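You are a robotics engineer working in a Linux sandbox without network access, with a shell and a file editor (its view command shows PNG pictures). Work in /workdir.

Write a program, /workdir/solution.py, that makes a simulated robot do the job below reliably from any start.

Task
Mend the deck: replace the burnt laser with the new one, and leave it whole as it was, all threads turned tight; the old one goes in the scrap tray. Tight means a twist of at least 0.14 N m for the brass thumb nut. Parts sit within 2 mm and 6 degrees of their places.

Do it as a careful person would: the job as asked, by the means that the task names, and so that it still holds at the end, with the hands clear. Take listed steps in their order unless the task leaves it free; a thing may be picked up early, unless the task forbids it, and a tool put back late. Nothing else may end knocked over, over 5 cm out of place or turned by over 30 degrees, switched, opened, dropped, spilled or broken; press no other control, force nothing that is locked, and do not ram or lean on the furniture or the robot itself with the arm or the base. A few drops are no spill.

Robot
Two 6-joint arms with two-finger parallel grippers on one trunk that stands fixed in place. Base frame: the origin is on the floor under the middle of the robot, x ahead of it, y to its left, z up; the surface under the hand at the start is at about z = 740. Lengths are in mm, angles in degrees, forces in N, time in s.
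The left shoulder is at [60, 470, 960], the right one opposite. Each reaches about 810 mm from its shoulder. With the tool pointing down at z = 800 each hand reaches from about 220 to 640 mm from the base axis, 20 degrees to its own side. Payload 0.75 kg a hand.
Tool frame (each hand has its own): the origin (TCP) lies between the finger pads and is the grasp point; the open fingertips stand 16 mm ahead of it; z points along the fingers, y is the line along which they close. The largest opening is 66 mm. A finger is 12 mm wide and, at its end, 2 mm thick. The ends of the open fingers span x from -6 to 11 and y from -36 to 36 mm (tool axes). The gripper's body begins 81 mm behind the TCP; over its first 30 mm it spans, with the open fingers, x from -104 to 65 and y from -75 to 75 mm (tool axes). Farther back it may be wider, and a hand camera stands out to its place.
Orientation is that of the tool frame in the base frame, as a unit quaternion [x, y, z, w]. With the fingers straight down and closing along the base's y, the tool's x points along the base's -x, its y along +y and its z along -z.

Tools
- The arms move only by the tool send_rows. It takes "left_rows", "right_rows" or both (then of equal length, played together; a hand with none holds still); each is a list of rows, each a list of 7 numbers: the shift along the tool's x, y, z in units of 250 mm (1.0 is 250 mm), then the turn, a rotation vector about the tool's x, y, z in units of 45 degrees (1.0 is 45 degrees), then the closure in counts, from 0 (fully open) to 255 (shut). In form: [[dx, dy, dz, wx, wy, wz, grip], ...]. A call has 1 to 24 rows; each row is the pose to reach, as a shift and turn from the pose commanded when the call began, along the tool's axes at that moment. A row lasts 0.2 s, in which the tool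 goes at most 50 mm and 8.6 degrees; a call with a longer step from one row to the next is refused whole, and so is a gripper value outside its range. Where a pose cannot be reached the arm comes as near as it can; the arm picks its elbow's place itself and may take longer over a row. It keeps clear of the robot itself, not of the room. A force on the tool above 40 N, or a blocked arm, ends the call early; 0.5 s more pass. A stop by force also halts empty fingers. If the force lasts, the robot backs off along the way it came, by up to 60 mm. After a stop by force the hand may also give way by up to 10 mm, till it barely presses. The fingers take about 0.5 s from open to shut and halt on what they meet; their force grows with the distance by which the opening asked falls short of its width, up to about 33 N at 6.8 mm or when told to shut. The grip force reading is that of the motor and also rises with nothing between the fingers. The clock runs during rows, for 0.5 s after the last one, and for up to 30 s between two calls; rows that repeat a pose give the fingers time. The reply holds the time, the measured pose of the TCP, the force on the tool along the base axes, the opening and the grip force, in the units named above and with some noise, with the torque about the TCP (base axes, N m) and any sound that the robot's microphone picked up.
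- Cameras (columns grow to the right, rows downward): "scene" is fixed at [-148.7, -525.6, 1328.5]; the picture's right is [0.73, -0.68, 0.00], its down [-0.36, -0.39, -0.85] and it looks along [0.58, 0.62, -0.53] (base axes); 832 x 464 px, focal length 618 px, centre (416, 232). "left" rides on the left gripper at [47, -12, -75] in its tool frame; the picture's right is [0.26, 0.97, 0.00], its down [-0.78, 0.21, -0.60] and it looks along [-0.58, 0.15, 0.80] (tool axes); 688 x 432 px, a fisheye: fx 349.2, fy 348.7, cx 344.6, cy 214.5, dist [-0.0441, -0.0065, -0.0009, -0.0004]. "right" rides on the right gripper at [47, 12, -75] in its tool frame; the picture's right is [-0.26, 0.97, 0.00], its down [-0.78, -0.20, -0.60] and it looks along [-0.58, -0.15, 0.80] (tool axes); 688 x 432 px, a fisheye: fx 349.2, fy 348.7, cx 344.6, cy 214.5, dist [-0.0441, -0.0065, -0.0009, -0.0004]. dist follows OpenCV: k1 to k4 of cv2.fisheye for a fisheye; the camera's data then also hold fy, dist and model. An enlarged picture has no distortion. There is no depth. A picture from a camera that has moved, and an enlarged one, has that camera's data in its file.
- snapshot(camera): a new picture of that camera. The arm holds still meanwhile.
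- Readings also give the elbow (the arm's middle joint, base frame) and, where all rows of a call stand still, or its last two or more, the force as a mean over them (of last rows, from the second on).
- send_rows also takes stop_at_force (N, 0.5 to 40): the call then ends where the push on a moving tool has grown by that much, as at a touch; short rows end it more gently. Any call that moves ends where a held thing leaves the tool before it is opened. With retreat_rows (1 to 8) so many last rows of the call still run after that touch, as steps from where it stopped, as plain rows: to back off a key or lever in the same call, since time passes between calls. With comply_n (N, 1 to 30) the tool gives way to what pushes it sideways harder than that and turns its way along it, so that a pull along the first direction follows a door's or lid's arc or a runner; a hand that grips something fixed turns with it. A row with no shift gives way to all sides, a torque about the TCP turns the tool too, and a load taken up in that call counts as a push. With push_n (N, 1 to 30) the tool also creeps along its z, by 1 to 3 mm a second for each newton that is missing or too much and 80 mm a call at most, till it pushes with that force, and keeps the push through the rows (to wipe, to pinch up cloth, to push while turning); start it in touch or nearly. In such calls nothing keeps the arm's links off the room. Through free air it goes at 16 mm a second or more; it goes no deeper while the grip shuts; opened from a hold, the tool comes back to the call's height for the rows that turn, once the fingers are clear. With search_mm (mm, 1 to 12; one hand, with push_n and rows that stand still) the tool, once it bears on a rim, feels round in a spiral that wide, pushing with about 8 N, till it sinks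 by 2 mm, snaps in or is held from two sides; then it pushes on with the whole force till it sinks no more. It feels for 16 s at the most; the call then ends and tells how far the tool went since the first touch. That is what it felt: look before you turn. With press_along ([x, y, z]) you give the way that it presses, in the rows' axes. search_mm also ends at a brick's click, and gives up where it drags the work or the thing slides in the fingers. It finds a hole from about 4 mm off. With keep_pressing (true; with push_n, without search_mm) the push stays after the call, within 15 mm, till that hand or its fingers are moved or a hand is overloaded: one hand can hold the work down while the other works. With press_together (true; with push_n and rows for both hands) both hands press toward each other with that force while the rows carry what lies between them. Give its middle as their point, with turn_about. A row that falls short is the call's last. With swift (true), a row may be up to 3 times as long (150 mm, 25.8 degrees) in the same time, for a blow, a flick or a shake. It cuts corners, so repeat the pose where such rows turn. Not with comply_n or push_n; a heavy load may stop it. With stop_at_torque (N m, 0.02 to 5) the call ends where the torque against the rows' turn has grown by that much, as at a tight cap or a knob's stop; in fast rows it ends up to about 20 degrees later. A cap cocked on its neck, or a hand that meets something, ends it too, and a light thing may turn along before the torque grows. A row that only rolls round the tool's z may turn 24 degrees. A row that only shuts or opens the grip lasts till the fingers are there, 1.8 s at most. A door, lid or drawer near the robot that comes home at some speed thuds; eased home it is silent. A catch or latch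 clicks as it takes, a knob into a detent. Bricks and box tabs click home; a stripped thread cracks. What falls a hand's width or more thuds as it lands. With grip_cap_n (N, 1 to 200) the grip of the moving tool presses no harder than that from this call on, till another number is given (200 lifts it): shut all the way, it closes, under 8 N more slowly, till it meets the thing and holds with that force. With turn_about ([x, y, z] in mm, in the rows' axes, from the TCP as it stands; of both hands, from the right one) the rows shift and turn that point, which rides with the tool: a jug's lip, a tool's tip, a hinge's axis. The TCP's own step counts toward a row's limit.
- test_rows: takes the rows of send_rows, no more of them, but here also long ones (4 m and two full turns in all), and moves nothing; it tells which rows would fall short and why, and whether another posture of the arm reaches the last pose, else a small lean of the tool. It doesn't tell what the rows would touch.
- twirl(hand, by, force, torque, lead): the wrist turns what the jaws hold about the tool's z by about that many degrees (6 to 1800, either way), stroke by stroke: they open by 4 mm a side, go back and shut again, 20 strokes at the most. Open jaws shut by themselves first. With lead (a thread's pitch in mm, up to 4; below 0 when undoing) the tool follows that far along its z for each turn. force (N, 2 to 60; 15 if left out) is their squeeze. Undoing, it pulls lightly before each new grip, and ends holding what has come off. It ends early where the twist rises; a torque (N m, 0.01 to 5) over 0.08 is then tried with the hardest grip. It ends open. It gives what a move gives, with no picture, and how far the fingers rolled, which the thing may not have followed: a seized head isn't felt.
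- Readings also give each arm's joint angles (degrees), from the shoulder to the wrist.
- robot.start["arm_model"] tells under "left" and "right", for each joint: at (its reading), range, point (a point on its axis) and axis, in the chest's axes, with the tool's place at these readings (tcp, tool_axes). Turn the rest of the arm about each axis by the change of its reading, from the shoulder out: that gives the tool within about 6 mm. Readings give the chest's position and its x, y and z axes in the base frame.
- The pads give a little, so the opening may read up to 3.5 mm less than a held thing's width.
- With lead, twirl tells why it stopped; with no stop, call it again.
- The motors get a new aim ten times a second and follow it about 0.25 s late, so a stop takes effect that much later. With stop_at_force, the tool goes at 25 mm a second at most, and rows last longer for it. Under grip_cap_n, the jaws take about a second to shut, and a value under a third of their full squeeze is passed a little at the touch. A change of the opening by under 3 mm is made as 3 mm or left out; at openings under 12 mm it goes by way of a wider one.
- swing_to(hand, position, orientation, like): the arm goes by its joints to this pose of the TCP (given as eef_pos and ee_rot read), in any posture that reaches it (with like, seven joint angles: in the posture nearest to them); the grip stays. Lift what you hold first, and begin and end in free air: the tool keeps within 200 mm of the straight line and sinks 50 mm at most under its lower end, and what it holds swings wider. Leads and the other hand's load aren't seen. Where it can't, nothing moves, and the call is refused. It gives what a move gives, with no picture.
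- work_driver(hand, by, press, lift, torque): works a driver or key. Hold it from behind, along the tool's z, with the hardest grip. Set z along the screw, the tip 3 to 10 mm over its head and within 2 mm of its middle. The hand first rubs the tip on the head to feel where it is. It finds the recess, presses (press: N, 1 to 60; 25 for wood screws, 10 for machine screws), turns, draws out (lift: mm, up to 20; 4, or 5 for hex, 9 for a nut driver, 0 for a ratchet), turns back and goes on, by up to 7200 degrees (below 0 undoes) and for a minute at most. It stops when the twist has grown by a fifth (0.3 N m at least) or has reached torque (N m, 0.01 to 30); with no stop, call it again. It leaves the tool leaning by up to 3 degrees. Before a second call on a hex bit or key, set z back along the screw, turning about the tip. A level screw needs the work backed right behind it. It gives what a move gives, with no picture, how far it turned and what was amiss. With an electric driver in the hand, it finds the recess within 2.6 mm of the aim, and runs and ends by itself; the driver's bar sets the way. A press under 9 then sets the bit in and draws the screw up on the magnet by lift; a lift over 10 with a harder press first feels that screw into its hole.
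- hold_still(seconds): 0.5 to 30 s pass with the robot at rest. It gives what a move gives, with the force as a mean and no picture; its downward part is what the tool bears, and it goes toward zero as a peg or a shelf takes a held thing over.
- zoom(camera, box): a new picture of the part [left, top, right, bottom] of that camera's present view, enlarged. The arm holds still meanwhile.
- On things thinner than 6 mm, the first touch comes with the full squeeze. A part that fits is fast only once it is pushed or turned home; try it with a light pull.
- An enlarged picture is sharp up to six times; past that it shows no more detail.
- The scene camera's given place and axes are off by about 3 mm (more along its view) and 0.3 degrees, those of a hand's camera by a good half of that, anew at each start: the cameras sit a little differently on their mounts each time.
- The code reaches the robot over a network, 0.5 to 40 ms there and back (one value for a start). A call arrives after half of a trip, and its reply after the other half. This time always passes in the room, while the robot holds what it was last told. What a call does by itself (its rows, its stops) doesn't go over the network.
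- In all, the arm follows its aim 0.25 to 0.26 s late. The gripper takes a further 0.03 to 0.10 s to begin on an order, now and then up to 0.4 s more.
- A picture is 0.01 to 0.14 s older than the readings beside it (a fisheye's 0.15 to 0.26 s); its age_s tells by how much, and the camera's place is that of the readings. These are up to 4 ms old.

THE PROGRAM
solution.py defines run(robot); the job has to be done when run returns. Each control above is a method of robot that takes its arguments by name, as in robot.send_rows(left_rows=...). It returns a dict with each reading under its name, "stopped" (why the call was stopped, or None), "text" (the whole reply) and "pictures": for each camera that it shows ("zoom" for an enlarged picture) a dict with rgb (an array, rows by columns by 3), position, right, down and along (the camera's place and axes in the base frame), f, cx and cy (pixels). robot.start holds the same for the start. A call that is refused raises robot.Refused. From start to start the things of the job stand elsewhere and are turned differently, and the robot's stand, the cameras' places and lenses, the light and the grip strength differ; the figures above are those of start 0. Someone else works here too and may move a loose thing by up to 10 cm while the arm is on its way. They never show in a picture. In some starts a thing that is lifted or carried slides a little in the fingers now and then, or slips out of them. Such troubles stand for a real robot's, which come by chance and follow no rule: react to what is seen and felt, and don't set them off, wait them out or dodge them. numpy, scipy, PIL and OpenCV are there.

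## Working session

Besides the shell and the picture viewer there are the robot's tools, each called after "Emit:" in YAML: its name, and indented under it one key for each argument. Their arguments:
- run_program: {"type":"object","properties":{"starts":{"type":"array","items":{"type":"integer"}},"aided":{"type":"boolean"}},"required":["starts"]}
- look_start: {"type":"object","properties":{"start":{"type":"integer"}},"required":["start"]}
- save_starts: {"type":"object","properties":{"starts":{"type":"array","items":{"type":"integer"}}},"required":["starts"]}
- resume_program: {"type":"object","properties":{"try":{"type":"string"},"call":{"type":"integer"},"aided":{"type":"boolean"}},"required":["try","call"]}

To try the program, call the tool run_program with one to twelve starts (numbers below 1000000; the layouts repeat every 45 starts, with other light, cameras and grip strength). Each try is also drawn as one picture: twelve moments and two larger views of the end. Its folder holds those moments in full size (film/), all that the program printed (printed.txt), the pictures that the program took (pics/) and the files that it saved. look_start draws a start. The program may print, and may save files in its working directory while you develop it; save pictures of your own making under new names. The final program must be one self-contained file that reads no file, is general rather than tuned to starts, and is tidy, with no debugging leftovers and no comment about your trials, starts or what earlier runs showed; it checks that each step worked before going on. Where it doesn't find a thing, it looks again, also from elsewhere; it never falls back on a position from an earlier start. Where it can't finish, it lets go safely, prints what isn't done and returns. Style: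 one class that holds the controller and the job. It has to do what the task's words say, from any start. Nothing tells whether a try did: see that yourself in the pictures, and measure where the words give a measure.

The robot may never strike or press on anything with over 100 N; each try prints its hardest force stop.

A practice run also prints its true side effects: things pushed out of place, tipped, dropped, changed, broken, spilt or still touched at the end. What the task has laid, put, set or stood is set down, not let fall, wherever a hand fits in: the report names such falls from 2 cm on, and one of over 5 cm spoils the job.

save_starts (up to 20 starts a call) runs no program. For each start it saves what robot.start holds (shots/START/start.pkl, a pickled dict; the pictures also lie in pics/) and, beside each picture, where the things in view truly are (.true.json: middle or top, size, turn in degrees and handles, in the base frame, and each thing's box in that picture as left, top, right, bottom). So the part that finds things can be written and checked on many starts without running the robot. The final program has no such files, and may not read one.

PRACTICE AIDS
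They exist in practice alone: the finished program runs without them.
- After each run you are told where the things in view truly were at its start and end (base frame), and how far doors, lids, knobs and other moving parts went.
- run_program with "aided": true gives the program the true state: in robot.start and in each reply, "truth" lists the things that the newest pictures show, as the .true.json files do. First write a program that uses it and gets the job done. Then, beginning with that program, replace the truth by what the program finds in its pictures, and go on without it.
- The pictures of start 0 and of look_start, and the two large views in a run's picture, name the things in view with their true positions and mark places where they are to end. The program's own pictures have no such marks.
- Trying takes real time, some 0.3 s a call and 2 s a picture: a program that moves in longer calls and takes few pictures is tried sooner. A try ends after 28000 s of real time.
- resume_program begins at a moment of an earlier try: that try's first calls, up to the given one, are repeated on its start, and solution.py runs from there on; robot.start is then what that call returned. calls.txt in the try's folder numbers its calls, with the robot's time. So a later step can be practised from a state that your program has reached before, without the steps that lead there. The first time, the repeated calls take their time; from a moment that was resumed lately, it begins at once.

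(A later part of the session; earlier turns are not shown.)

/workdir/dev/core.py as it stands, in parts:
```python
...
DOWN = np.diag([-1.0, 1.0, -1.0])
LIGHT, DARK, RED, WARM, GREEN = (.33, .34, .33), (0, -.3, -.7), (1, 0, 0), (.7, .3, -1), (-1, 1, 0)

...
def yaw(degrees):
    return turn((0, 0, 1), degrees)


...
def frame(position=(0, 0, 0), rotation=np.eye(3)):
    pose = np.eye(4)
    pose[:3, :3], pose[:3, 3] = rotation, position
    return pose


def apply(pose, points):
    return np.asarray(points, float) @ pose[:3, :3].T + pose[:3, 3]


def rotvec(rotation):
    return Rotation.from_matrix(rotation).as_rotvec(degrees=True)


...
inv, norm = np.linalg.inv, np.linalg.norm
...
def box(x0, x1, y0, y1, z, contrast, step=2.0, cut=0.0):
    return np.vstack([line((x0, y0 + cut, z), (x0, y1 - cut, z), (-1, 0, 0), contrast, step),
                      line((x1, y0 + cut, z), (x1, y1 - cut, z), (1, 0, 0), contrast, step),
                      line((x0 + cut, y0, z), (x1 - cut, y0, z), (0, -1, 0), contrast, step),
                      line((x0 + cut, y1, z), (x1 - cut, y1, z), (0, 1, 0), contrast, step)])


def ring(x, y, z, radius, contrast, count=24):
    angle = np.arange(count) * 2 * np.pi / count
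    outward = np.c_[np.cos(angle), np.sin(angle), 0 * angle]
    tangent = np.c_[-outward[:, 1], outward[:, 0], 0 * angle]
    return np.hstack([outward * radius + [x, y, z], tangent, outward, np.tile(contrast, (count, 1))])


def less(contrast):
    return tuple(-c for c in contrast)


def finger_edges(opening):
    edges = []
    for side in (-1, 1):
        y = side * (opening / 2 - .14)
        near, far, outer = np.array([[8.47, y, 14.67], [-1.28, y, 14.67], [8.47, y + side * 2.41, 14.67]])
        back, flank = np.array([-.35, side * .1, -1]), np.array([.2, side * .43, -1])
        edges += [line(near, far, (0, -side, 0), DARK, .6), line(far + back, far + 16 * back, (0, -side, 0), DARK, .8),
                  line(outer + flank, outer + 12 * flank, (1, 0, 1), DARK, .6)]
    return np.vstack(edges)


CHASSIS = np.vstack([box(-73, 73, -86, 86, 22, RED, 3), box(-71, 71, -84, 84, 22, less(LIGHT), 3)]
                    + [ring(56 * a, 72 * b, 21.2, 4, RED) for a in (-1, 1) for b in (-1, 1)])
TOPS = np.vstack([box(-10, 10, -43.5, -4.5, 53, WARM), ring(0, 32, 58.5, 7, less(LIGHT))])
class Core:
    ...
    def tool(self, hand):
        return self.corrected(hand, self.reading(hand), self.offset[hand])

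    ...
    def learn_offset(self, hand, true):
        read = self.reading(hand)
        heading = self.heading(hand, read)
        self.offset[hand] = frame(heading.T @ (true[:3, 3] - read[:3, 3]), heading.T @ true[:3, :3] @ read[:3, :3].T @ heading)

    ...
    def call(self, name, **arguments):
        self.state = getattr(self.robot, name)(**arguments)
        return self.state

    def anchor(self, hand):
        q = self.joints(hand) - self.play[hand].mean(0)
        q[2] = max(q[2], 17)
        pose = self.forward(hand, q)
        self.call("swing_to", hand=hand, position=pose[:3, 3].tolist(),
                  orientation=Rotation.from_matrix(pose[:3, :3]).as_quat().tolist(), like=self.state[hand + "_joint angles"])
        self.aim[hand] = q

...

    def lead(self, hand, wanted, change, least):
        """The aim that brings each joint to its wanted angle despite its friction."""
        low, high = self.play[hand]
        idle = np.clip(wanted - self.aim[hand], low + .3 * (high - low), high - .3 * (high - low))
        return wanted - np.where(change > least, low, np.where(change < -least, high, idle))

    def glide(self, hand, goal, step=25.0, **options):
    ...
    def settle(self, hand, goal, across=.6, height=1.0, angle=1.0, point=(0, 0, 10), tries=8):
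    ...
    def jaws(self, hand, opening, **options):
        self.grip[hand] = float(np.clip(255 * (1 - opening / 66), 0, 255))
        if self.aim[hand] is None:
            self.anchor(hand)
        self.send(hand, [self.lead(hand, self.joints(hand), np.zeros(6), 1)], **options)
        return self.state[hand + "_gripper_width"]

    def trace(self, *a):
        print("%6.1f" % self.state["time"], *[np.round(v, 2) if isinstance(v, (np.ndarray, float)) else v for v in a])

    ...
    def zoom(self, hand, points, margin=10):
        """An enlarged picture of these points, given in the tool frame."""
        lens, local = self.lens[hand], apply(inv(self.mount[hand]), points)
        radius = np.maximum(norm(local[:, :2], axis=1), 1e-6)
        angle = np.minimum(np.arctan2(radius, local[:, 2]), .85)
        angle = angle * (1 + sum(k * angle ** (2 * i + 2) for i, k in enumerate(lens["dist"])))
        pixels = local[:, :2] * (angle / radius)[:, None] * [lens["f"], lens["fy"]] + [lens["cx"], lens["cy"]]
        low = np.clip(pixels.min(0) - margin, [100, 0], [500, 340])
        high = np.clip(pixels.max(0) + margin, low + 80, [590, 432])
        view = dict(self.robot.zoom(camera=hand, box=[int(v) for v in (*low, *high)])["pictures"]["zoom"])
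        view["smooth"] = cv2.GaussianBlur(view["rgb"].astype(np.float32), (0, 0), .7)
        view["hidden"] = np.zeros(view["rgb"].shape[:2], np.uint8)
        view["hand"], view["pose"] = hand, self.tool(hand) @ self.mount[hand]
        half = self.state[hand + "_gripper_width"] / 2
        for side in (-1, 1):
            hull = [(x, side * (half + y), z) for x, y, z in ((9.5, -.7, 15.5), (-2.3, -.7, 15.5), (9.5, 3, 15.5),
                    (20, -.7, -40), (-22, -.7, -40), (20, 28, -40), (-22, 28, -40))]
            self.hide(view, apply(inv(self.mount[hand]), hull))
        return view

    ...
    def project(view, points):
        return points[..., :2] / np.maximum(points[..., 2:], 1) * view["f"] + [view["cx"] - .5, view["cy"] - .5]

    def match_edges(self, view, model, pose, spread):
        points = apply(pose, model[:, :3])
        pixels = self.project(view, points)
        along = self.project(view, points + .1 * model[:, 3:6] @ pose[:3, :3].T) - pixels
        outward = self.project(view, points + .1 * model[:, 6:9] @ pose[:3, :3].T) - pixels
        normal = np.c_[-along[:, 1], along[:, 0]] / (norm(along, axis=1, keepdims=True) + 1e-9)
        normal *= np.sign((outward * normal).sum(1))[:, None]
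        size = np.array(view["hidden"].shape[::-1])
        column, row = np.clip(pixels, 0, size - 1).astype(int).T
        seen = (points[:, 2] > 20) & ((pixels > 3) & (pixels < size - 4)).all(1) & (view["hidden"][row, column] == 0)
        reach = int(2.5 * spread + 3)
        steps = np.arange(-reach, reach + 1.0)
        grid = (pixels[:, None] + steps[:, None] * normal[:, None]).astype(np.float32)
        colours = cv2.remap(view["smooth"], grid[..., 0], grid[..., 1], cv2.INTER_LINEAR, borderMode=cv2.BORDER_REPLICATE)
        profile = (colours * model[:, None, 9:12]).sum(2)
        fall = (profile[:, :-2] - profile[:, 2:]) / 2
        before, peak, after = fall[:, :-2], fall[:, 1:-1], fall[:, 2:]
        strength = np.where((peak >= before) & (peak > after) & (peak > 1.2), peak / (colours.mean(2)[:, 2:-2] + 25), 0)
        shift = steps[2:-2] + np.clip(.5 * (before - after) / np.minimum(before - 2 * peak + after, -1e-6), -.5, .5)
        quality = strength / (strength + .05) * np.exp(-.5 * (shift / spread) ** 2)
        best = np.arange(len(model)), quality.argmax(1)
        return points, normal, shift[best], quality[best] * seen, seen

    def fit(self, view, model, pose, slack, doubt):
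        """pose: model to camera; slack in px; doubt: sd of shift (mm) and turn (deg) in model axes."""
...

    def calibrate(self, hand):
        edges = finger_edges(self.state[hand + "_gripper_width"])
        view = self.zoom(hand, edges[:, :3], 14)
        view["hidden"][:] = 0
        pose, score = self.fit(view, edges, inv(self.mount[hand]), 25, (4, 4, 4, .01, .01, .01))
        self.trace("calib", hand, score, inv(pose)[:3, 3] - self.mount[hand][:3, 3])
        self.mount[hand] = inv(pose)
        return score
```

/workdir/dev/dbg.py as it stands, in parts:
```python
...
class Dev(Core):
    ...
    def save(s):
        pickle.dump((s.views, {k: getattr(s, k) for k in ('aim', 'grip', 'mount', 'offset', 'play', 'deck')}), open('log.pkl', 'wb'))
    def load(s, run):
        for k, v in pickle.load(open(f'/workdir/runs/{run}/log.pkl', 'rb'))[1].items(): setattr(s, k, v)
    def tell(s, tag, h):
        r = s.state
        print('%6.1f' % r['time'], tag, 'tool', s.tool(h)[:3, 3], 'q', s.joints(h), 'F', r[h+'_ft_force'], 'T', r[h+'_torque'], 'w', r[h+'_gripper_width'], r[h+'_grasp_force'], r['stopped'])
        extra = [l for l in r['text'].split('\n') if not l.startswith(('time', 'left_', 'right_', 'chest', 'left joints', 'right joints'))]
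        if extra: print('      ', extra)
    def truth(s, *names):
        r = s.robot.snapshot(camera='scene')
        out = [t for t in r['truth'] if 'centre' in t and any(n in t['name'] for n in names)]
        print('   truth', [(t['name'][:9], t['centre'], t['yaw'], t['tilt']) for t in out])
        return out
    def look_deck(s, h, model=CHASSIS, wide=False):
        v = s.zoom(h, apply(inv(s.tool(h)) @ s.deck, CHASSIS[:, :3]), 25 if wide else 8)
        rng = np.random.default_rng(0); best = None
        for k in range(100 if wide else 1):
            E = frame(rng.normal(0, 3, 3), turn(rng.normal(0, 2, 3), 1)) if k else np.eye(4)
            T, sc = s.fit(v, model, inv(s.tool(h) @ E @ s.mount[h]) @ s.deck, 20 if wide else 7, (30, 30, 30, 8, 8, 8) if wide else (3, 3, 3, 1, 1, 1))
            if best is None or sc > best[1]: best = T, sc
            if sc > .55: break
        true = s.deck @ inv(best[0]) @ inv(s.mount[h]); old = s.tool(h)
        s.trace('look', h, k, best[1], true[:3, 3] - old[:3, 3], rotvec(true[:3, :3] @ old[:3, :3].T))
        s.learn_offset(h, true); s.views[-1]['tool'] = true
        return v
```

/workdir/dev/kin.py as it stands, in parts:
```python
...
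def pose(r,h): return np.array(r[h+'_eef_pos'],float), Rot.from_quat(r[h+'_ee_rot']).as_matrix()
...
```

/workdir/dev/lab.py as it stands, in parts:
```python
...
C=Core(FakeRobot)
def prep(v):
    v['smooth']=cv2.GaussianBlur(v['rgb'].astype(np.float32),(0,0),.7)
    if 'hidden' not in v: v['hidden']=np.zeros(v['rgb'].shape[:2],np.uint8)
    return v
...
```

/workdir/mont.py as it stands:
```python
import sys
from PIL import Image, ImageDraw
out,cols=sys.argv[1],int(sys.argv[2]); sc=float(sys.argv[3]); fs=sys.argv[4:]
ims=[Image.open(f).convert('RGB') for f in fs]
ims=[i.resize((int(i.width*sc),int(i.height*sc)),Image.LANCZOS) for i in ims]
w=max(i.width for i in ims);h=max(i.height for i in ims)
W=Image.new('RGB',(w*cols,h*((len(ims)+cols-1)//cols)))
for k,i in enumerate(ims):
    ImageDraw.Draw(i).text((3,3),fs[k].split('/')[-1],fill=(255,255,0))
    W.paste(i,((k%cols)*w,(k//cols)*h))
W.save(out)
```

View /workdir/pics/m.png

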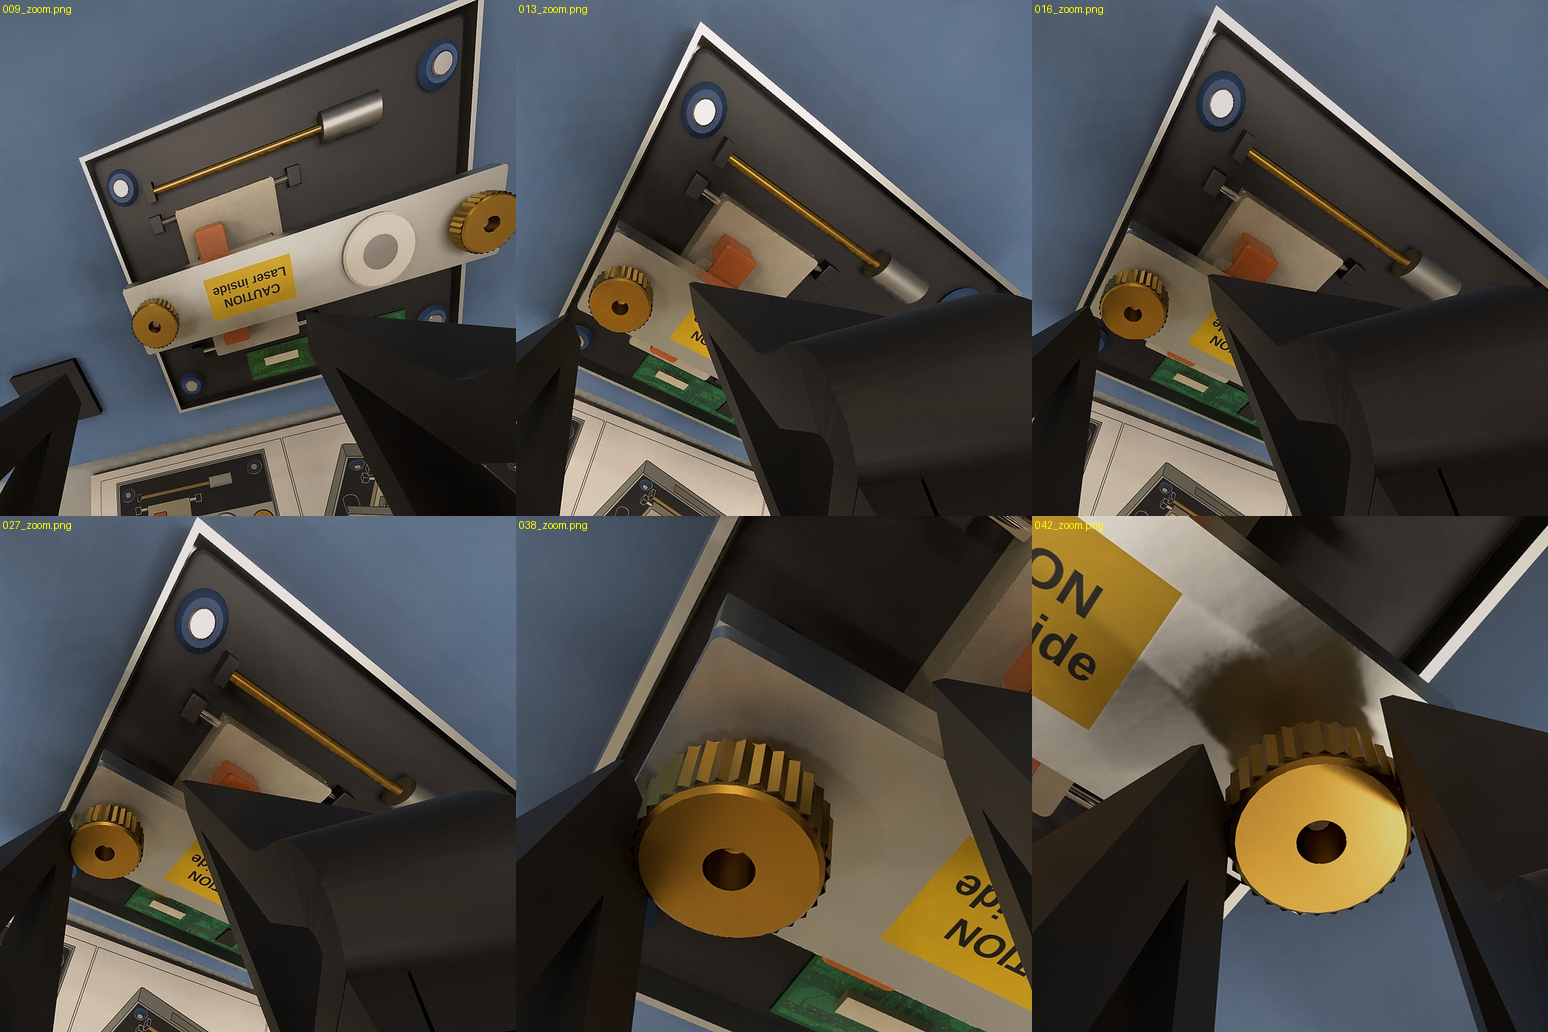

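```bash
cd /workdir/dev && python3 - <<'E'
import re
s=open('core.py').read()
s=s.replace('''LIGHT, DARK, RED, WARM, GREEN = (.33, .34, .33), (0, -.3, -.7), (1, 0, 0), (.7, .3, -1), (-1, 1, 0)''',
'''WARM, GREEN, LIGHT, RED = (1, 0, 0), (-.3, .95, 0), (0, 0, 1), (.7, -.7, 0)
DARK = (.5, 0, -.85)''')
s=s.replace('''def finger_edges''','''def features(rgb, blur):
    red, green, blue = cv2.split(cv2.GaussianBlur(rgb.astype(np.float32), (0, 0), blur))
    level = (red + green + blue) / 3 + 25
    return cv2.merge([(red - blue) / level, (1.4 * green - .7 * (red + blue)) / level, .8 * np.log(level)])


def sample(image, pixels):
    flat = pixels.reshape(-1, pixels.shape[-2], 2).astype(np.float32)
    parts = [cv2.remap(image, flat[k:k + 30000], None, cv2.INTER_LINEAR, borderMode=cv2.BORDER_REPLICATE)
             for k in range(0, len(flat), 30000)]
    return np.concatenate(parts).reshape(pixels.shape[:-1] + image.shape[2:])


def finger_edges''')
s=s.replace('''view["smooth"] = cv2.GaussianBlur(view["rgb"].astype(np.float32), (0, 0), .7)''','''view["smooth"] = features(view["rgb"], .8)''')
a=s.index('        grid = (pixels[:, None]'); b=s.index('        shift = steps[2:-2]')
s=s[:a]+'''        profile = (sample(view["smooth"], pixels[:, None] + steps[:, None] * normal[:, None]) * model[:, None, 9:12]).sum(2)
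        fall = (profile[:, :-2] - profile[:, 2:]) / 2
        before, peak, after = fall[:, :-2], fall[:, 1:-1], fall[:, 2:]
        strength = np.where((peak >= before) & (peak > after) & (peak > .012), peak, 0)
'''+s[b:]
s=s.replace("strength / (strength + .05)","strength / (strength + .04)")
s=s.replace('''    def calibrate(''','''    def search(self, view, model, pose, reach, swing, step, count=4):
        """The likeliest poses of a model within reach (mm) and swing (degrees) of pose, in the model's own plane."""
        centre = model[:, :3].mean(0) * [1, 1, 0]
        scale = view["f"] / norm(apply(pose, centre))
        image = features(view["rgb"], max(.8, .35 * step * scale))
        clear = np.pad(1 - view["hidden"][1:-1, 1:-1], 1).astype(np.float32)
        xs, ys = (np.arange(-(r // step), r // step + 1) * step for r in np.broadcast_to(reach, 2))
        shifts = np.stack(np.meshgrid(xs, ys, [0], indexing="ij"), -1).reshape(-1, 3)
        moved = (shifts @ pose[:3, :3].T).astype(np.float32)[:, None]
        pace = np.degrees(step / norm(model[:, :2] - centre[:2], axis=1).max())
        angles = np.arange(-(swing // pace), swing // pace + 1) * pace
        scores = []
        for angle in angles:
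            turned = pose @ frame(centre, yaw(angle)) @ frame(-centre)
            inner, outer = (self.project(view, moved + apply(turned, model[:, :3] + side * step * model[:, 6:9]).astype(np.float32))
                            for side in (-.8, .8))
            contrast = ((sample(image, inner) - sample(image, outer)) * model[:, 9:12].astype(np.float32)).sum(2)
            seen = sample(clear, inner) * sample(clear, outer)
            scores.append(((np.clip(contrast / .3, -1, 1) * seen).sum(1) / (seen.sum(1) + .25 * len(model))))
        scores, found = np.array(scores), []
        for _ in range(count):
            a, s = np.unravel_index(scores.argmax(), scores.shape)
            if scores[a, s] > 0:
                found.append((pose @ frame(shifts[s] + centre, yaw(angles[a])) @ frame(-centre), scores[a, s]))
            scores[np.ix_(np.abs(angles - angles[a]) < 2.5 * pace, norm(shifts - shifts[s], axis=1) < 2.5 * step)] = 0
        return found

    def calibrate(''')
s=s.replace('''CHASSIS = np.vstack([box(-73, 73, -86, 86, 22, RED, 3), box(-71, 71, -84, 84, 22, less(LIGHT), 3)]
                    + [ring(56 * a, 72 * b, 21.2, 4, RED) for a in (-1, 1) for b in (-1, 1)])''','''OUTLINE = np.vstack([box(-73, 73, -86, 86, 22, WARM, 8)] + [ring(56 * a, 72 * b, 19, 8, less(WARM), 6) for a in (-1, 1) for b in (-1, 1)])
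CHASSIS = np.vstack([box(-73, 73, -86, 86, 22, (.8, 0, .6), 3), box(-71, 71, -84, 84, 22, less(LIGHT), 3)]
                    + [ring(56 * a, 72 * b, 21.2, 4, (.7, 0, .7)) for a in (-1, 1) for b in (-1, 1)])''')
s=s.replace('''        return points[..., :2] / np.maximum(points[..., 2:], 1) * view["f"] + [view["cx"] - .5, view["cy"] - .5]''','''        centre = np.array([view["cx"] - .5, view["cy"] - .5], points.dtype)
        return points[..., :2] / np.maximum(points[..., 2:], 1) * float(view["f"]) + centre''')
open('core.py','w').write(s)
s=open('lab.py').read()
s=s.replace("cv2.GaussianBlur(v['rgb'].astype(np.float32),(0,0),.7)","features(v['rgb'],.8)")
open('lab.py','w').write(s)
E
cat > t1.py <<'E'
from lab import *
import time
V=pickle.load(open('deckviews.pkl','rb'))
M=np.vstack([CHASSIS,TOPS]); MC=np.vstack([OUTLINE,box(-10,10,-43.5,-4.5,53,WARM,5)])
for i,v in enumerate(V):
    prep(v); t=time.time()
    P=inv(v['pose'])@v['deck']
    c=C.search(v,MC,P,40,8,4)
    res=[C.fit(v,M,T,14,(10,10,10,4,4,4)) for T,_ in c]
    k=int(np.argmax([r[1] for r in res])); T=res[k][0]
    E=inv(v['T'])@T
    print(i,v['start'],v['hand'],np.array([x[1] for x in c]),np.array([r[1] for r in res]),k,E[:3,3],rotvec(E[:3,:3]),'%.1f'%(time.time()-t))
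E
python3 t1.py
```

```text
0 0 right [0.65 0.42 0.29 0.27] [0.74 0.74 0.4  0.38] 0 [-0.03 -0.16 -0.46] [-0.61  0.18 -0.01] 0.1
1 0 right [0.59 0.4  0.32 0.32] [0.8  0.8  0.34 0.48] 1 [ 0.01  0.06 -0.01] [0.06 0.04 0.01] 0.1
2 0 right [0.64 0.31 0.27 0.27] [0.75 0.75 0.36 0.32] 1 [ 0.03  0.01 -0.09] [-0.02  0.02  0.  ] 0.1
3 0 right [0.63 0.34 0.33 0.32] [0.79 0.38 0.41 0.32] 0 [ 0.   -0.02 -0.06] [-0.06  0.02 -0.03] 0.1
4 0 right [0.66 0.37 0.31 0.31] [0.75 0.75 0.32 0.37] 0 [ 0.   -0.02 -0.02] [-0.05  0.01 -0.03] 0.1
5 0 left [0.5  0.31 0.31 0.26] [0.64 0.35 0.27 0.24] 0 [ 0.19 -0.01 -0.2 ] [ 0.01 -0.14 -0.03] 0.1
6 0 left [0.51 0.37 0.31 0.27] [0.68 0.34 0.34 0.68] 3 [ 0.33 -0.27 -0.33] [ 0.04 -0.34  0.06] 0.1
7 0 left [0.46 0.34 0.3  0.27] [0.67 0.39 0.22 0.6 ] 0 [-0.05 -0.2   0.12] [-0.    0.03 -0.01] 0.1
8 0 left [0.45 0.35 0.28 0.27] [0.65 0.39 0.32 0.65] 0 [-0.2  -0.13  0.19] [ 0.18  0.36 -0.02] 0.1
9 0 left [0.52 0.33 0.31 0.28] [0.64 0.3  0.64 0.2 ] 2 [-0.13  0.25  0.19] [ 0.37  0.08 -0.09] 0.1
10 2 right [0.57 0.39 0.35 0.34] [0.6  0.6  0.33 0.3 ] 0 [ 0.06 -0.22  0.58] [ 0.39 -0.16  0.11] 0.1
11 2 right [0.59 0.41 0.34 0.33] [0.65 0.65 0.34 0.35] 1 [ 0.17 -0.14  0.33] [ 0.11 -0.24  0.01] 0.1
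12 2 right [0.46 0.33 0.31 0.27] [0.64 0.45 0.64 0.3 ] 2 [ 0.06 -0.1   0.24] [-0.41 -0.1  -0.12] 0.1
13 2 right [0.56 0.38 0.34 0.34] [0.64 0.62 0.35 0.64] 0 [-0.34  0.13  0.41] [-0.03  0.49  0.07] 0.1
14 2 right [0.56 0.43 0.33 0.3 ] [0.6  0.6  0.28 0.28] 1 [-0.23 -0.12  0.39] [0.08 0.16 0.02] 0.1
15 2 left [0.59 0.38 0.28 0.28] [0.63 0.63 0.26 0.32] 1 [-0.26  0.04  1.02] [-0.06  0.03 -0.04] 0.1
16 2 left [0.51 0.3  0.29 0.27] [0.65 0.38 0.65 0.31] 2 [ 0.38 -0.32 -0.49] [ 0.08 -0.36  0.08] 0.1
17 2 left [0.55 0.33 0.29 0.26] [0.62 0.62 0.21 0.62] 1 [-0.14  0.12  0.54] [0.34 0.13 0.  ] 0.1
18 2 left [0.63 0.4  0.33 0.31] [0.62 0.35 0.28 0.35] 0 [-0.06  0.05  0.33] [ 0.35  0.38 -0.08] 0.1
19 2 left [0.62 0.43 0.32 0.3 ] [0.58 0.58 0.31 0.52] 0 [-0.01  0.12  0.57] [ 0.18  0.29 -0.13] 0.1
20 5 right [0.69 0.41 0.39 0.34] [0.66 0.66 0.65 0.26] 1 [ 0.06 -0.34 -0.49] [-0.72  0.18 -0.06] 0.1
21 5 right [0.68 0.43 0.39 0.36] [0.71 0.47 0.35 0.36] 0 [ 0.14 -0.1   0.04] [ 0.01 -0.15  0.03] 0.1
22 5 right [0.54 0.28 0.27 0.25] [0.69 0.32 0.69 0.69] 3 [0.03 0.11 0.02] [-0.11 -0.02 -0.  ] 0.1
23 5 right [0.68 0.39 0.34 0.33] [0.7  0.39 0.32 0.7 ] 0 [-0.16  0.08  0.05] [-0.18  0.25  0.02] 0.1
24 5 right [0.64 0.4  0.39 0.34] [0.65 0.65 0.65 0.27] 1 [-0.09 -0.21  0.18] [-0.05  0.15 -0.03] 0.1
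25 5 left [0.6  0.35 0.31 0.28] [0.71 0.71 0.41 0.34] 0 [ 0.06  0.07 -0.19] [ 0.09  0.02 -0.  ] 0.1
26 5 left [0.49 0.35 0.27 0.26] [0.79 0.39 0.79 0.24] 0 [ 0.03  0.04 -0.02] [-0.01 -0.06 -0.05] 0.1
27 5 left [0.47 0.32 0.27 0.26] [0.74 0.74 0.41 0.25] 0 [ 0.03 -0.03 -0.02] [-0.02 -0.01 -0.01] 0.1
28 5 left [0.53 0.36 0.3  0.27] [0.76 0.42 0.76 0.4 ] 2 [ 0.07 -0.17 -0.96] [ 0.05  2.27 -0.04] 0.1
29 5 left [0.55 0.4  0.31 0.3 ] [0.71 0.72 0.28 0.46] 1 [-0.04  0.05 -0.  ] [ 0.    0.04 -0.03] 0.1
30 10 right [0.62 0.35 0.29 0.28] [0.67 0.66 0.24 0.34] 0 [ 0.11 -0.29 -0.56] [-0.71  0.08 -0.06] 0.1
31 10 right [0.62 0.37 0.34 0.3 ] [0.72 0.4  0.33 0.26] 0 [ 0.04 -0.15  0.06] [ 0.05 -0.08  0.09] 0.1
32 10 right [0.47 0.34 0.27 0.24] [0.69 0.38 0.25 0.21] 0 [-0.06 -0.01  0.05] [-0.3   0.07 -0.03] 0.1
33 10 right [0.51 0.34 0.32 0.3 ] [0.72 0.72 0.42 0.32] 0 [-0.08  0.07 -0.09] [-0.36  0.09 -0.1 ] 0.1
34 10 right [0.55 0.36 0.28 0.28] [0.67 0.67 0.24 0.25] 0 [-0.09 -0.28  0.21] [-0.17  0.15  0.04] 0.1
35 10 left [0.64 0.32 0.32 0.3 ] [0.58 0.58 0.26 0.32] 1 [ 0.21 -0.27  0.06] [-0.24 -0.2   0.08] 0.1
36 10 left [0.66 0.38 0.35 0.32] [0.64 0.34 0.64 0.35] 2 [ 0.36 -0.28 -0.33] [-0.01 -0.36  0.08] 0.1
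37 10 left [0.55 0.28 0.26 0.25] [0.62 0.62 0.3  0.21] 0 [-0.08 -0.01  0.39] [ 0.21 -0.06  0.04] 0.1
38 10 left [0.63 0.37 0.36 0.33] [0.6  0.33 0.6  0.25] 0 [0.02 0.03 0.54] [0.26 0.12 0.  ] 0.1
39 10 left [0.6  0.38 0.31 0.31] [0.56 0.56 0.24 0.25] 1 [-0.25 -0.06  0.43] [-0.09  0.17 -0.05] 0.1
40 12 right [0.62 0.38 0.36 0.35] [0.68 0.68 0.68 0.38] 1 [-0.06 -0.14  0.18] [0.11 0.03 0.07] 0.1
41 12 right [0.7  0.42 0.38 0.36] [0.75 0.76 0.45 0.35] 1 [ 0.09  0.01 -0.09] [ 0.09 -0.06  0.05] 0.1
42 12 right [0.69 0.31 0.29 0.28] [0.73 0.29 0.29 0.73] 3 [ 0.11  0.15 -0.22] [-0.03 -0.03 -0.05] 0.1
43 12 right [0.67 0.37 0.36 0.34] [0.76 0.33 0.76 0.4 ] 0 [-0.07  0.08  0.01] [-0.08  0.08 -0.04] 0.1
44 12 right [0.66 0.41 0.31 0.29] [0.7  0.7  0.31 0.24] 0 [-0.1  -0.14  0.12] [ 0.01  0.12 -0.03] 0.1
45 12 left [0.69 0.34 0.32 0.3 ] [0.7  0.7  0.39 0.7 ] 3 [ 0.1   0.16 -0.33] [ 0.15  0.06 -0.05] 0.1
46 12 left [0.63 0.37 0.33 0.33] [0.76 0.49 0.36 0.4 ] 0 [-0.02 -0.04  0.22] [-0.04  0.23 -0.14] 0.1
47 12 left [0.56 0.33 0.3  0.3 ] [0.72 0.37 0.72 0.72] 2 [-0.04 -0.07  0.19] [0.01 0.02 0.03] 0.1
48 12 left [0.58 0.41 0.33 0.3 ] [0.72 0.42 0.37 0.39] 0 [-0.07 -0.04  0.19] [0.13 0.24 0.03] 0.1
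49 12 left [0.59 0.35 0.32 0.29] [0.67 0.67 0.33 0.37] 1 [-0.01  0.11  0.45] [ 0.03 -0.03  0.05] 0.1
50 25 right [0.7  0.4  0.32 0.32] [0.67 0.67 0.36 0.25] 0 [ 0.23 -0.16 -0.14] [-0.12 -0.15 -0.02] 0.1
51 25 right [0.71 0.4  0.39 0.36] [0.72 0.42 0.34 0.38] 0 [ 0.05 -0.13 -0.01] [ 0.03 -0.08  0.1 ] 0.1
52 25 right [0.63 0.3  0.28 0.26] [0.7  0.27 0.28 0.7 ] 0 [ 0.02  0.07 -0.1 ] [-0.13  0.03 -0.05] 0.1
53 25 right [0.71 0.36 0.36 0.35] [0.73 0.32 0.4  0.73] 3 [-0.16 -0.17  0.14] [-0.23  0.2  -0.04] 0.1
54 25 right [0.66 0.4  0.32 0.3 ] [0.67 0.67 0.28 0.26] 1 [-0.11 -0.27  0.21] [-0.19  0.17  0.05] 0.1
55 25 left [0.69 0.4  0.34 0.31] [0.73 0.73 0.41 0.31] 1 [ 0.08  0.02 -0.14] [ 0.01 -0.03  0.02] 0.1
56 25 left [0.68 0.37 0.36 0.33] [0.78 0.42 0.78 0.35] 2 [ 0.04  0.03 -0.06] [ 0.   -0.05 -0.06] 0.1
57 25 left [0.65 0.33 0.31 0.28] [0.73 0.74 0.31 0.73] 1 [ 0.   -0.07  0.04] [-0.03  0.    0.  ] 0.1
58 25 left [0.62 0.37 0.36 0.29] [0.75 0.39 0.75 0.36] 0 [-0.02 -0.07  0.02] [-0.01  0.17 -0.01] 0.1
59 25 left [0.64 0.37 0.28 0.27] [0.69 0.69 0.33 0.3 ] 1 [-0.03  0.09  0.07] [0.06 0.   0.01] 0.1
```

```bash
cd /workdir/dev && python3 - <<'E'
s=open('core.py').read()
s=s.replace('''    def lead(''','''    def roll(self, hand, angle, rise=0.0, pace=22.0, **options):
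        """Turns the wrist alone to this joint angle."""
        if self.aim[hand] is None:
            self.anchor(hand)
        change = angle - self.aim[hand][5]
        count = min(int(abs(change) / pace) + 1, 24)
        rows = [[0, 0, 0, 0, 0, change * k / count / 45, self.grip[hand]] for k in range(1, count + 1)]
        self.call("send_rows", **{hand + "_rows": rows}, **options)
        self.aim[hand] = None if self.state["stopped"] else np.r_[self.aim[hand][:5], angle]
        return not self.state["stopped"]

    def lead(''')
open('core.py','w').write(s)
s=open('dbg.py').read()
a=s.index('    def look_deck')
s=s[:a]+'''    def look_deck(s, h, model=CHASSIS, wide=False, learn=True):
        v = s.zoom(h, apply(inv(s.tool(h)) @ s.deck, CHASSIS[:, :3]), 25 if wide else 8)
        P = inv(v['pose']) @ s.deck
        c = [T for T, _ in s.search(v, OUTLINE, P, 40 if wide else 12, 8, 4)] + [P]
        best = max((s.fit(v, model, T, 14, (10, 10, 10, 4, 4, 4) if wide else (5, 5, 5, 1, 1, 2)) for T in c), key=lambda r: r[1])
        true = s.deck @ inv(best[0]) @ inv(s.mount[h]); old = s.tool(h)
        s.trace('look', h, best[1], true[:3, 3] - old[:3, 3], rotvec(true[:3, :3] @ old[:3, :3].T), 'at', (inv(s.deck) @ true)[:3, 3])
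        if learn: s.learn_offset(h, true)
        s.views[-1]['tool'] = true; s.views[-1]['T'] = best[0]; s.views[-1]['score'] = best[1]
        return v
    def close_up(s, h, r=20):
        return s.zoom(h, [(-r, -r, 10), (r, r, 10), (r, -r, 10), (-r, r, 10)])
'''
open('dbg.py','w').write(s)
E
cat > e7.py <<'E'
def run(robot):
    d=Dev(robot)
    try:
        D=np.array(d.truth('drive deck')[0]['centre']); D[2]=748; d.deck=frame(D)
        at=lambda x,y,z,a=0: d.deck@frame((x,y,z),yaw(a)@DOWN)
        d.glide('left',frame((280,300,1000),DOWN))
        h='right'
        d.glide(h,at(-100,-150,130)); d.calibrate(h)
        d.glide(h,at(0,-30,160)); d.look_deck(h,np.vstack([CHASSIS,TOPS]),True)
        d.glide(h,at(0,-70,100,90)); d.jaws(h,36); d.look_deck(h)
        d.settle(h,at(0,-70,92,90)); d.look_deck(h); d.close_up(h)
        d.glide(h,at(0,-70,74,90),step=6); d.tell('down',h)
        d.settle(h,at(0,-70,73,90),tries=4); d.look_deck(h); d.settle(h,at(0,-70,73,90),tries=4); d.tell('down',h)
        d.close_up(h)
        for k in range(2):
            d.roll(h,165); d.tell('back',h); d.close_up(h)
            d.jaws(h,0); d.tell('grip',h); d.close_up(h)
            for a in ((160,150,130,60,-50,-165) if k==0 else (-165,)):
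                d.roll(h,a); d.tell('roll',h)
            d.close_up(h); d.truth('nut','deck')
            d.jaws(h,32); d.tell('open',h)
    finally: d.save()
E
cd .. && cat dev/core.py dev/dbg.py dev/e7.py > solution.py
```

```text
(no output)
```

Emit:
run_program:
  starts: [0]
  aided: true

```text
start 0: the program ran to its end; ended at 42 s after 46 calls; force stops 0; side effects: none; picture: runs/011_start0/film.png
truly, at the start (base frame, mm): new laser middle [345.0, -270.0, 756.0], turned -145.0 degrees; clamp bridge middle [365.0, -40.0, 798.0], turned -90.0 degrees; laser clip middle [365.0, -76.0, 782.0], turned -90.0 degrees; brass thumb nut middle [365.0, 30.0, 808.0], turned -90.0 degrees; brass thumb nut middle [365.0, -110.0, 808.0], turned -90.0 degrees; burnt laser middle [365.0, -66.0, 776.0], turned -90.0 degrees; scrap tray top [380.0, 175.0, 752.0], turned -90.0 degrees; drive deck chassis middle [365.0, -40.0, 779.0], turned -90.0 degrees; scrap tray middle [380.0, 175.0, 759.0], turned -90.0 degrees; blue job tray middle [325.0, -40.0, 767.0], turned -90.0 degrees; leaflet middle [583.0, -13.0, 873.0], turned -89.0 degrees
truly, at the end (base frame, mm): new laser middle [345.0, -270.0, 756.0], turned -145.0 degrees; clamp bridge middle [364.0, -41.0, 798.0], turned -90.0 degrees; laser clip middle [364.0, -77.0, 782.0], turned -90.0 degrees; brass thumb nut middle [365.0, 29.0, 808.0], turned -90.0 degrees; brass thumb nut middle [364.0, -111.0, 810.0], turned -154.0 degrees; burnt laser middle [364.0, -67.0, 776.0], turned -90.0 degrees; scrap tray top [380.0, 175.0, 752.0], turned -90.0 degrees; drive deck chassis middle [364.0, -41.0, 779.0], turned -90.0 degrees; blue job tray middle [325.0, -40.0, 767.0], turned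 -90.0 degrees; leaflet middle [583.0, -13.0, 873.0], turned -89.0 degrees; scrap tray middle [380.0, 175.0, 759.0], turned -90.0 degrees
3 1.86] [ 0.19 -0.2  -0.01] at [  0.59 -69.55  74.01]
  21.0 settle right 1 [-0.4  -0.04  0.49 -0.51  0.05 -0.09]
  21.0 down tool [ 365.39 -110.05  820.51] q [ 51.18  32.79  89.48  -1.7   54.75 -41.04] F [-0.4, -0.3, 3.4] T [-0.14, 0.13, 0.01] w 36.0 0.1 None
  23.6 back tool [ 365.28 -110.45  818.71] q [ 51.19  33.02  89.44  -1.79  54.76 164.14] F [-1.7, -2.4, 3.2] T [0.06, -0.11, 0.05] w 36.0 0.0 None
  24.9 grip tool [ 365.09 -110.35  818.61] q [ 51.22  33.03  89.46  -1.8   54.75 164.49] F [2.1, 2.0, 4.0] T [-0.07, 0.13, -0.12] w 20.8 32.9 None
  25.8 roll tool [ 365.09 -110.45  818.61] q [ 51.23  32.95  89.61  -1.86  54.54 160.5 ] F [3.5, 3.1, 1.1] T [-0.18, 0.25, -0.07] w 20.8 32.9 None
  26.5 roll tool [ 365.18 -110.45  818.61] q [ 51.2   32.97  89.56  -1.79  54.6  150.47] F [-3.8, -5.0, 0.1] T [0.34, -0.09, -0.04] w 20.8 33.6 None
  27.2 roll tool [ 365.38 -110.55  818.71] q [ 51.15  32.98  89.52  -1.71  54.66 130.73] F [-0.5, -1.3, 1.0] T [0.2, 0.11, -0.05] w 20.8 32.6 None
  28.6 roll tool [ 366.08 -109.95  818.71] q [51.16 32.99 89.51 -1.81 54.4  60.66] F [2.2, 3.4, 0.6] T [-0.26, 0.16, 0.05] w 20.8 32.7 None
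  30.3 roll tool [ 365.   -109.14  818.81] q [ 51.29  33.04  89.39  -1.71  54.61 -49.62] F [2.7, 3.5, 2.0] T [0.03, 0.15, 0.0] w 20.6 32.5 None
  32.1 roll tool [ 364.79 -110.14  819.21] q [  51.27   32.99   89.38   -1.82   54.92 -164.45] F [-1.6, -1.5, 0.8] T [0.36, -0.13, -0.03] w 20.6 32.8 None
   truth [('brass thu', [365.0, 30.0, 808.0], -90.0, 0), ('brass thu', [365.0, -110.0, 809.0], -122.0, 0), ('drive dec', [365.0, -40.0, 779.0], -90.0, 0)]
  33.0 open tool [ 364.79 -110.14  819.21] q [  51.27   32.99   89.39   -1.81   54.91 -164.82] F [-3.1, -3.9, 0.1] T [0.19, -0.08, -0.01] w 31.7 0.0 None
  36.5 back tool [ 364.68 -111.25  818.61] q [ 51.25  33.03  89.44  -1.97  55.04 164.36] F [0.2, -0.2, 0.6] T [-0.06, 0.0, 0.04] w 31.7 0.1 None
  37.3 grip tool [ 364.49 -111.15  818.61] q [ 51.23  33.01  89.49  -1.85  54.99 164.53] F [-3.4, -4.0, -0.7] T [0.36, -0.12, -0.01] w 20.6 33.2 None
  40.9 roll tool [ 363.3  -111.44  819.21] q [  51.37   33.03   89.3    -1.97   55.6  -164.27] F [0.7, 1.8, 7.5] T [-0.11, 0.04, 0.01] w 20.6 33.1 None
   truth [('brass thu', [365.0, 29.0, 808.0], -90.0, 0), ('brass thu', [364.0, -111.0, 810.0], -154.0, 0), ('drive dec', [364.0, -41.0, 779.0], -90.0, 0)]
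  41.7 open tool [ 363.9  -110.84  819.11] q [  51.39   32.98   89.43   -2.09   55.17 -164.54] F [3.4, 3.4, 0.3] T [0.17, -0.07, -0.02] w 31.6 0.0 None
```

```bash
cd /workdir && head -12 runs/011_start0/printed.txt | cut -c1-220; python3 mont.py pics/m.png 4 0.56 $(ls runs/011_start0/pics/*zoom.png | tail -n +3)
```

```text
   truth [('drive dec', [365.0, -40.0, 779.0], -90.0, 0)]
   6.5 calib right 0.84 [ 1.86  1.99 -2.31]
   8.4 look right 0.71 [ -2.78 -14.38  -1.83] [-0.82  3.2  -2.95] at [ -4.98 -47.38 155.77]
  12.6 look right 0.72 [5.58 5.2  0.4 ] [-0.25  0.   -0.03] at [  5.35 -65.86  99.27]
  17.1 settle right 6 [-0.3  -0.17 -0.78 -0.16  0.67 -0.01]
  17.1 look right 0.71 [-0.17 -0.22 -0.13] [-0.12 -0.07 -0.07] at [  0.01 -70.07  92.65]
  18.6 down tool [ 363.81 -111.17  820.45] q [ 51.33  32.63  89.35  -1.94  55.41 -40.76] F [-1.3, -1.3, 3.4] T [-0.17, 0.02, -0.01] w 36.0 0.0 None
  20.1 settle right 2 [-0.11  0.09  0.85 -0.47  0.02  0.07]
  20.1 look right 0.7 [0.48 0.63 1.86] [ 0.19 -0.2  -0.01] at [  0.59 -69.55  74.01]
  21.0 settle right 1 [-0.4  -0.04  0.49 -0.51  0.05 -0.09]
  21.0 down tool [ 365.39 -110.05  820.51] q [ 51.18  32.79  89.48  -1.7   54.75 -41.04] F [-0.4, -0.3, 3.4] T [-0.14, 0.13, 0.01] w 36.0 0.1 None
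  23.6 back tool [ 365.28 -110.45  818.71] q [ 51.19  33.02  89.44  -1.79  54.76 164.14] F [-1.7, -2.4, 3.2] T [0.06, -0.11, 0.05] w 36.0 0.0 None
```

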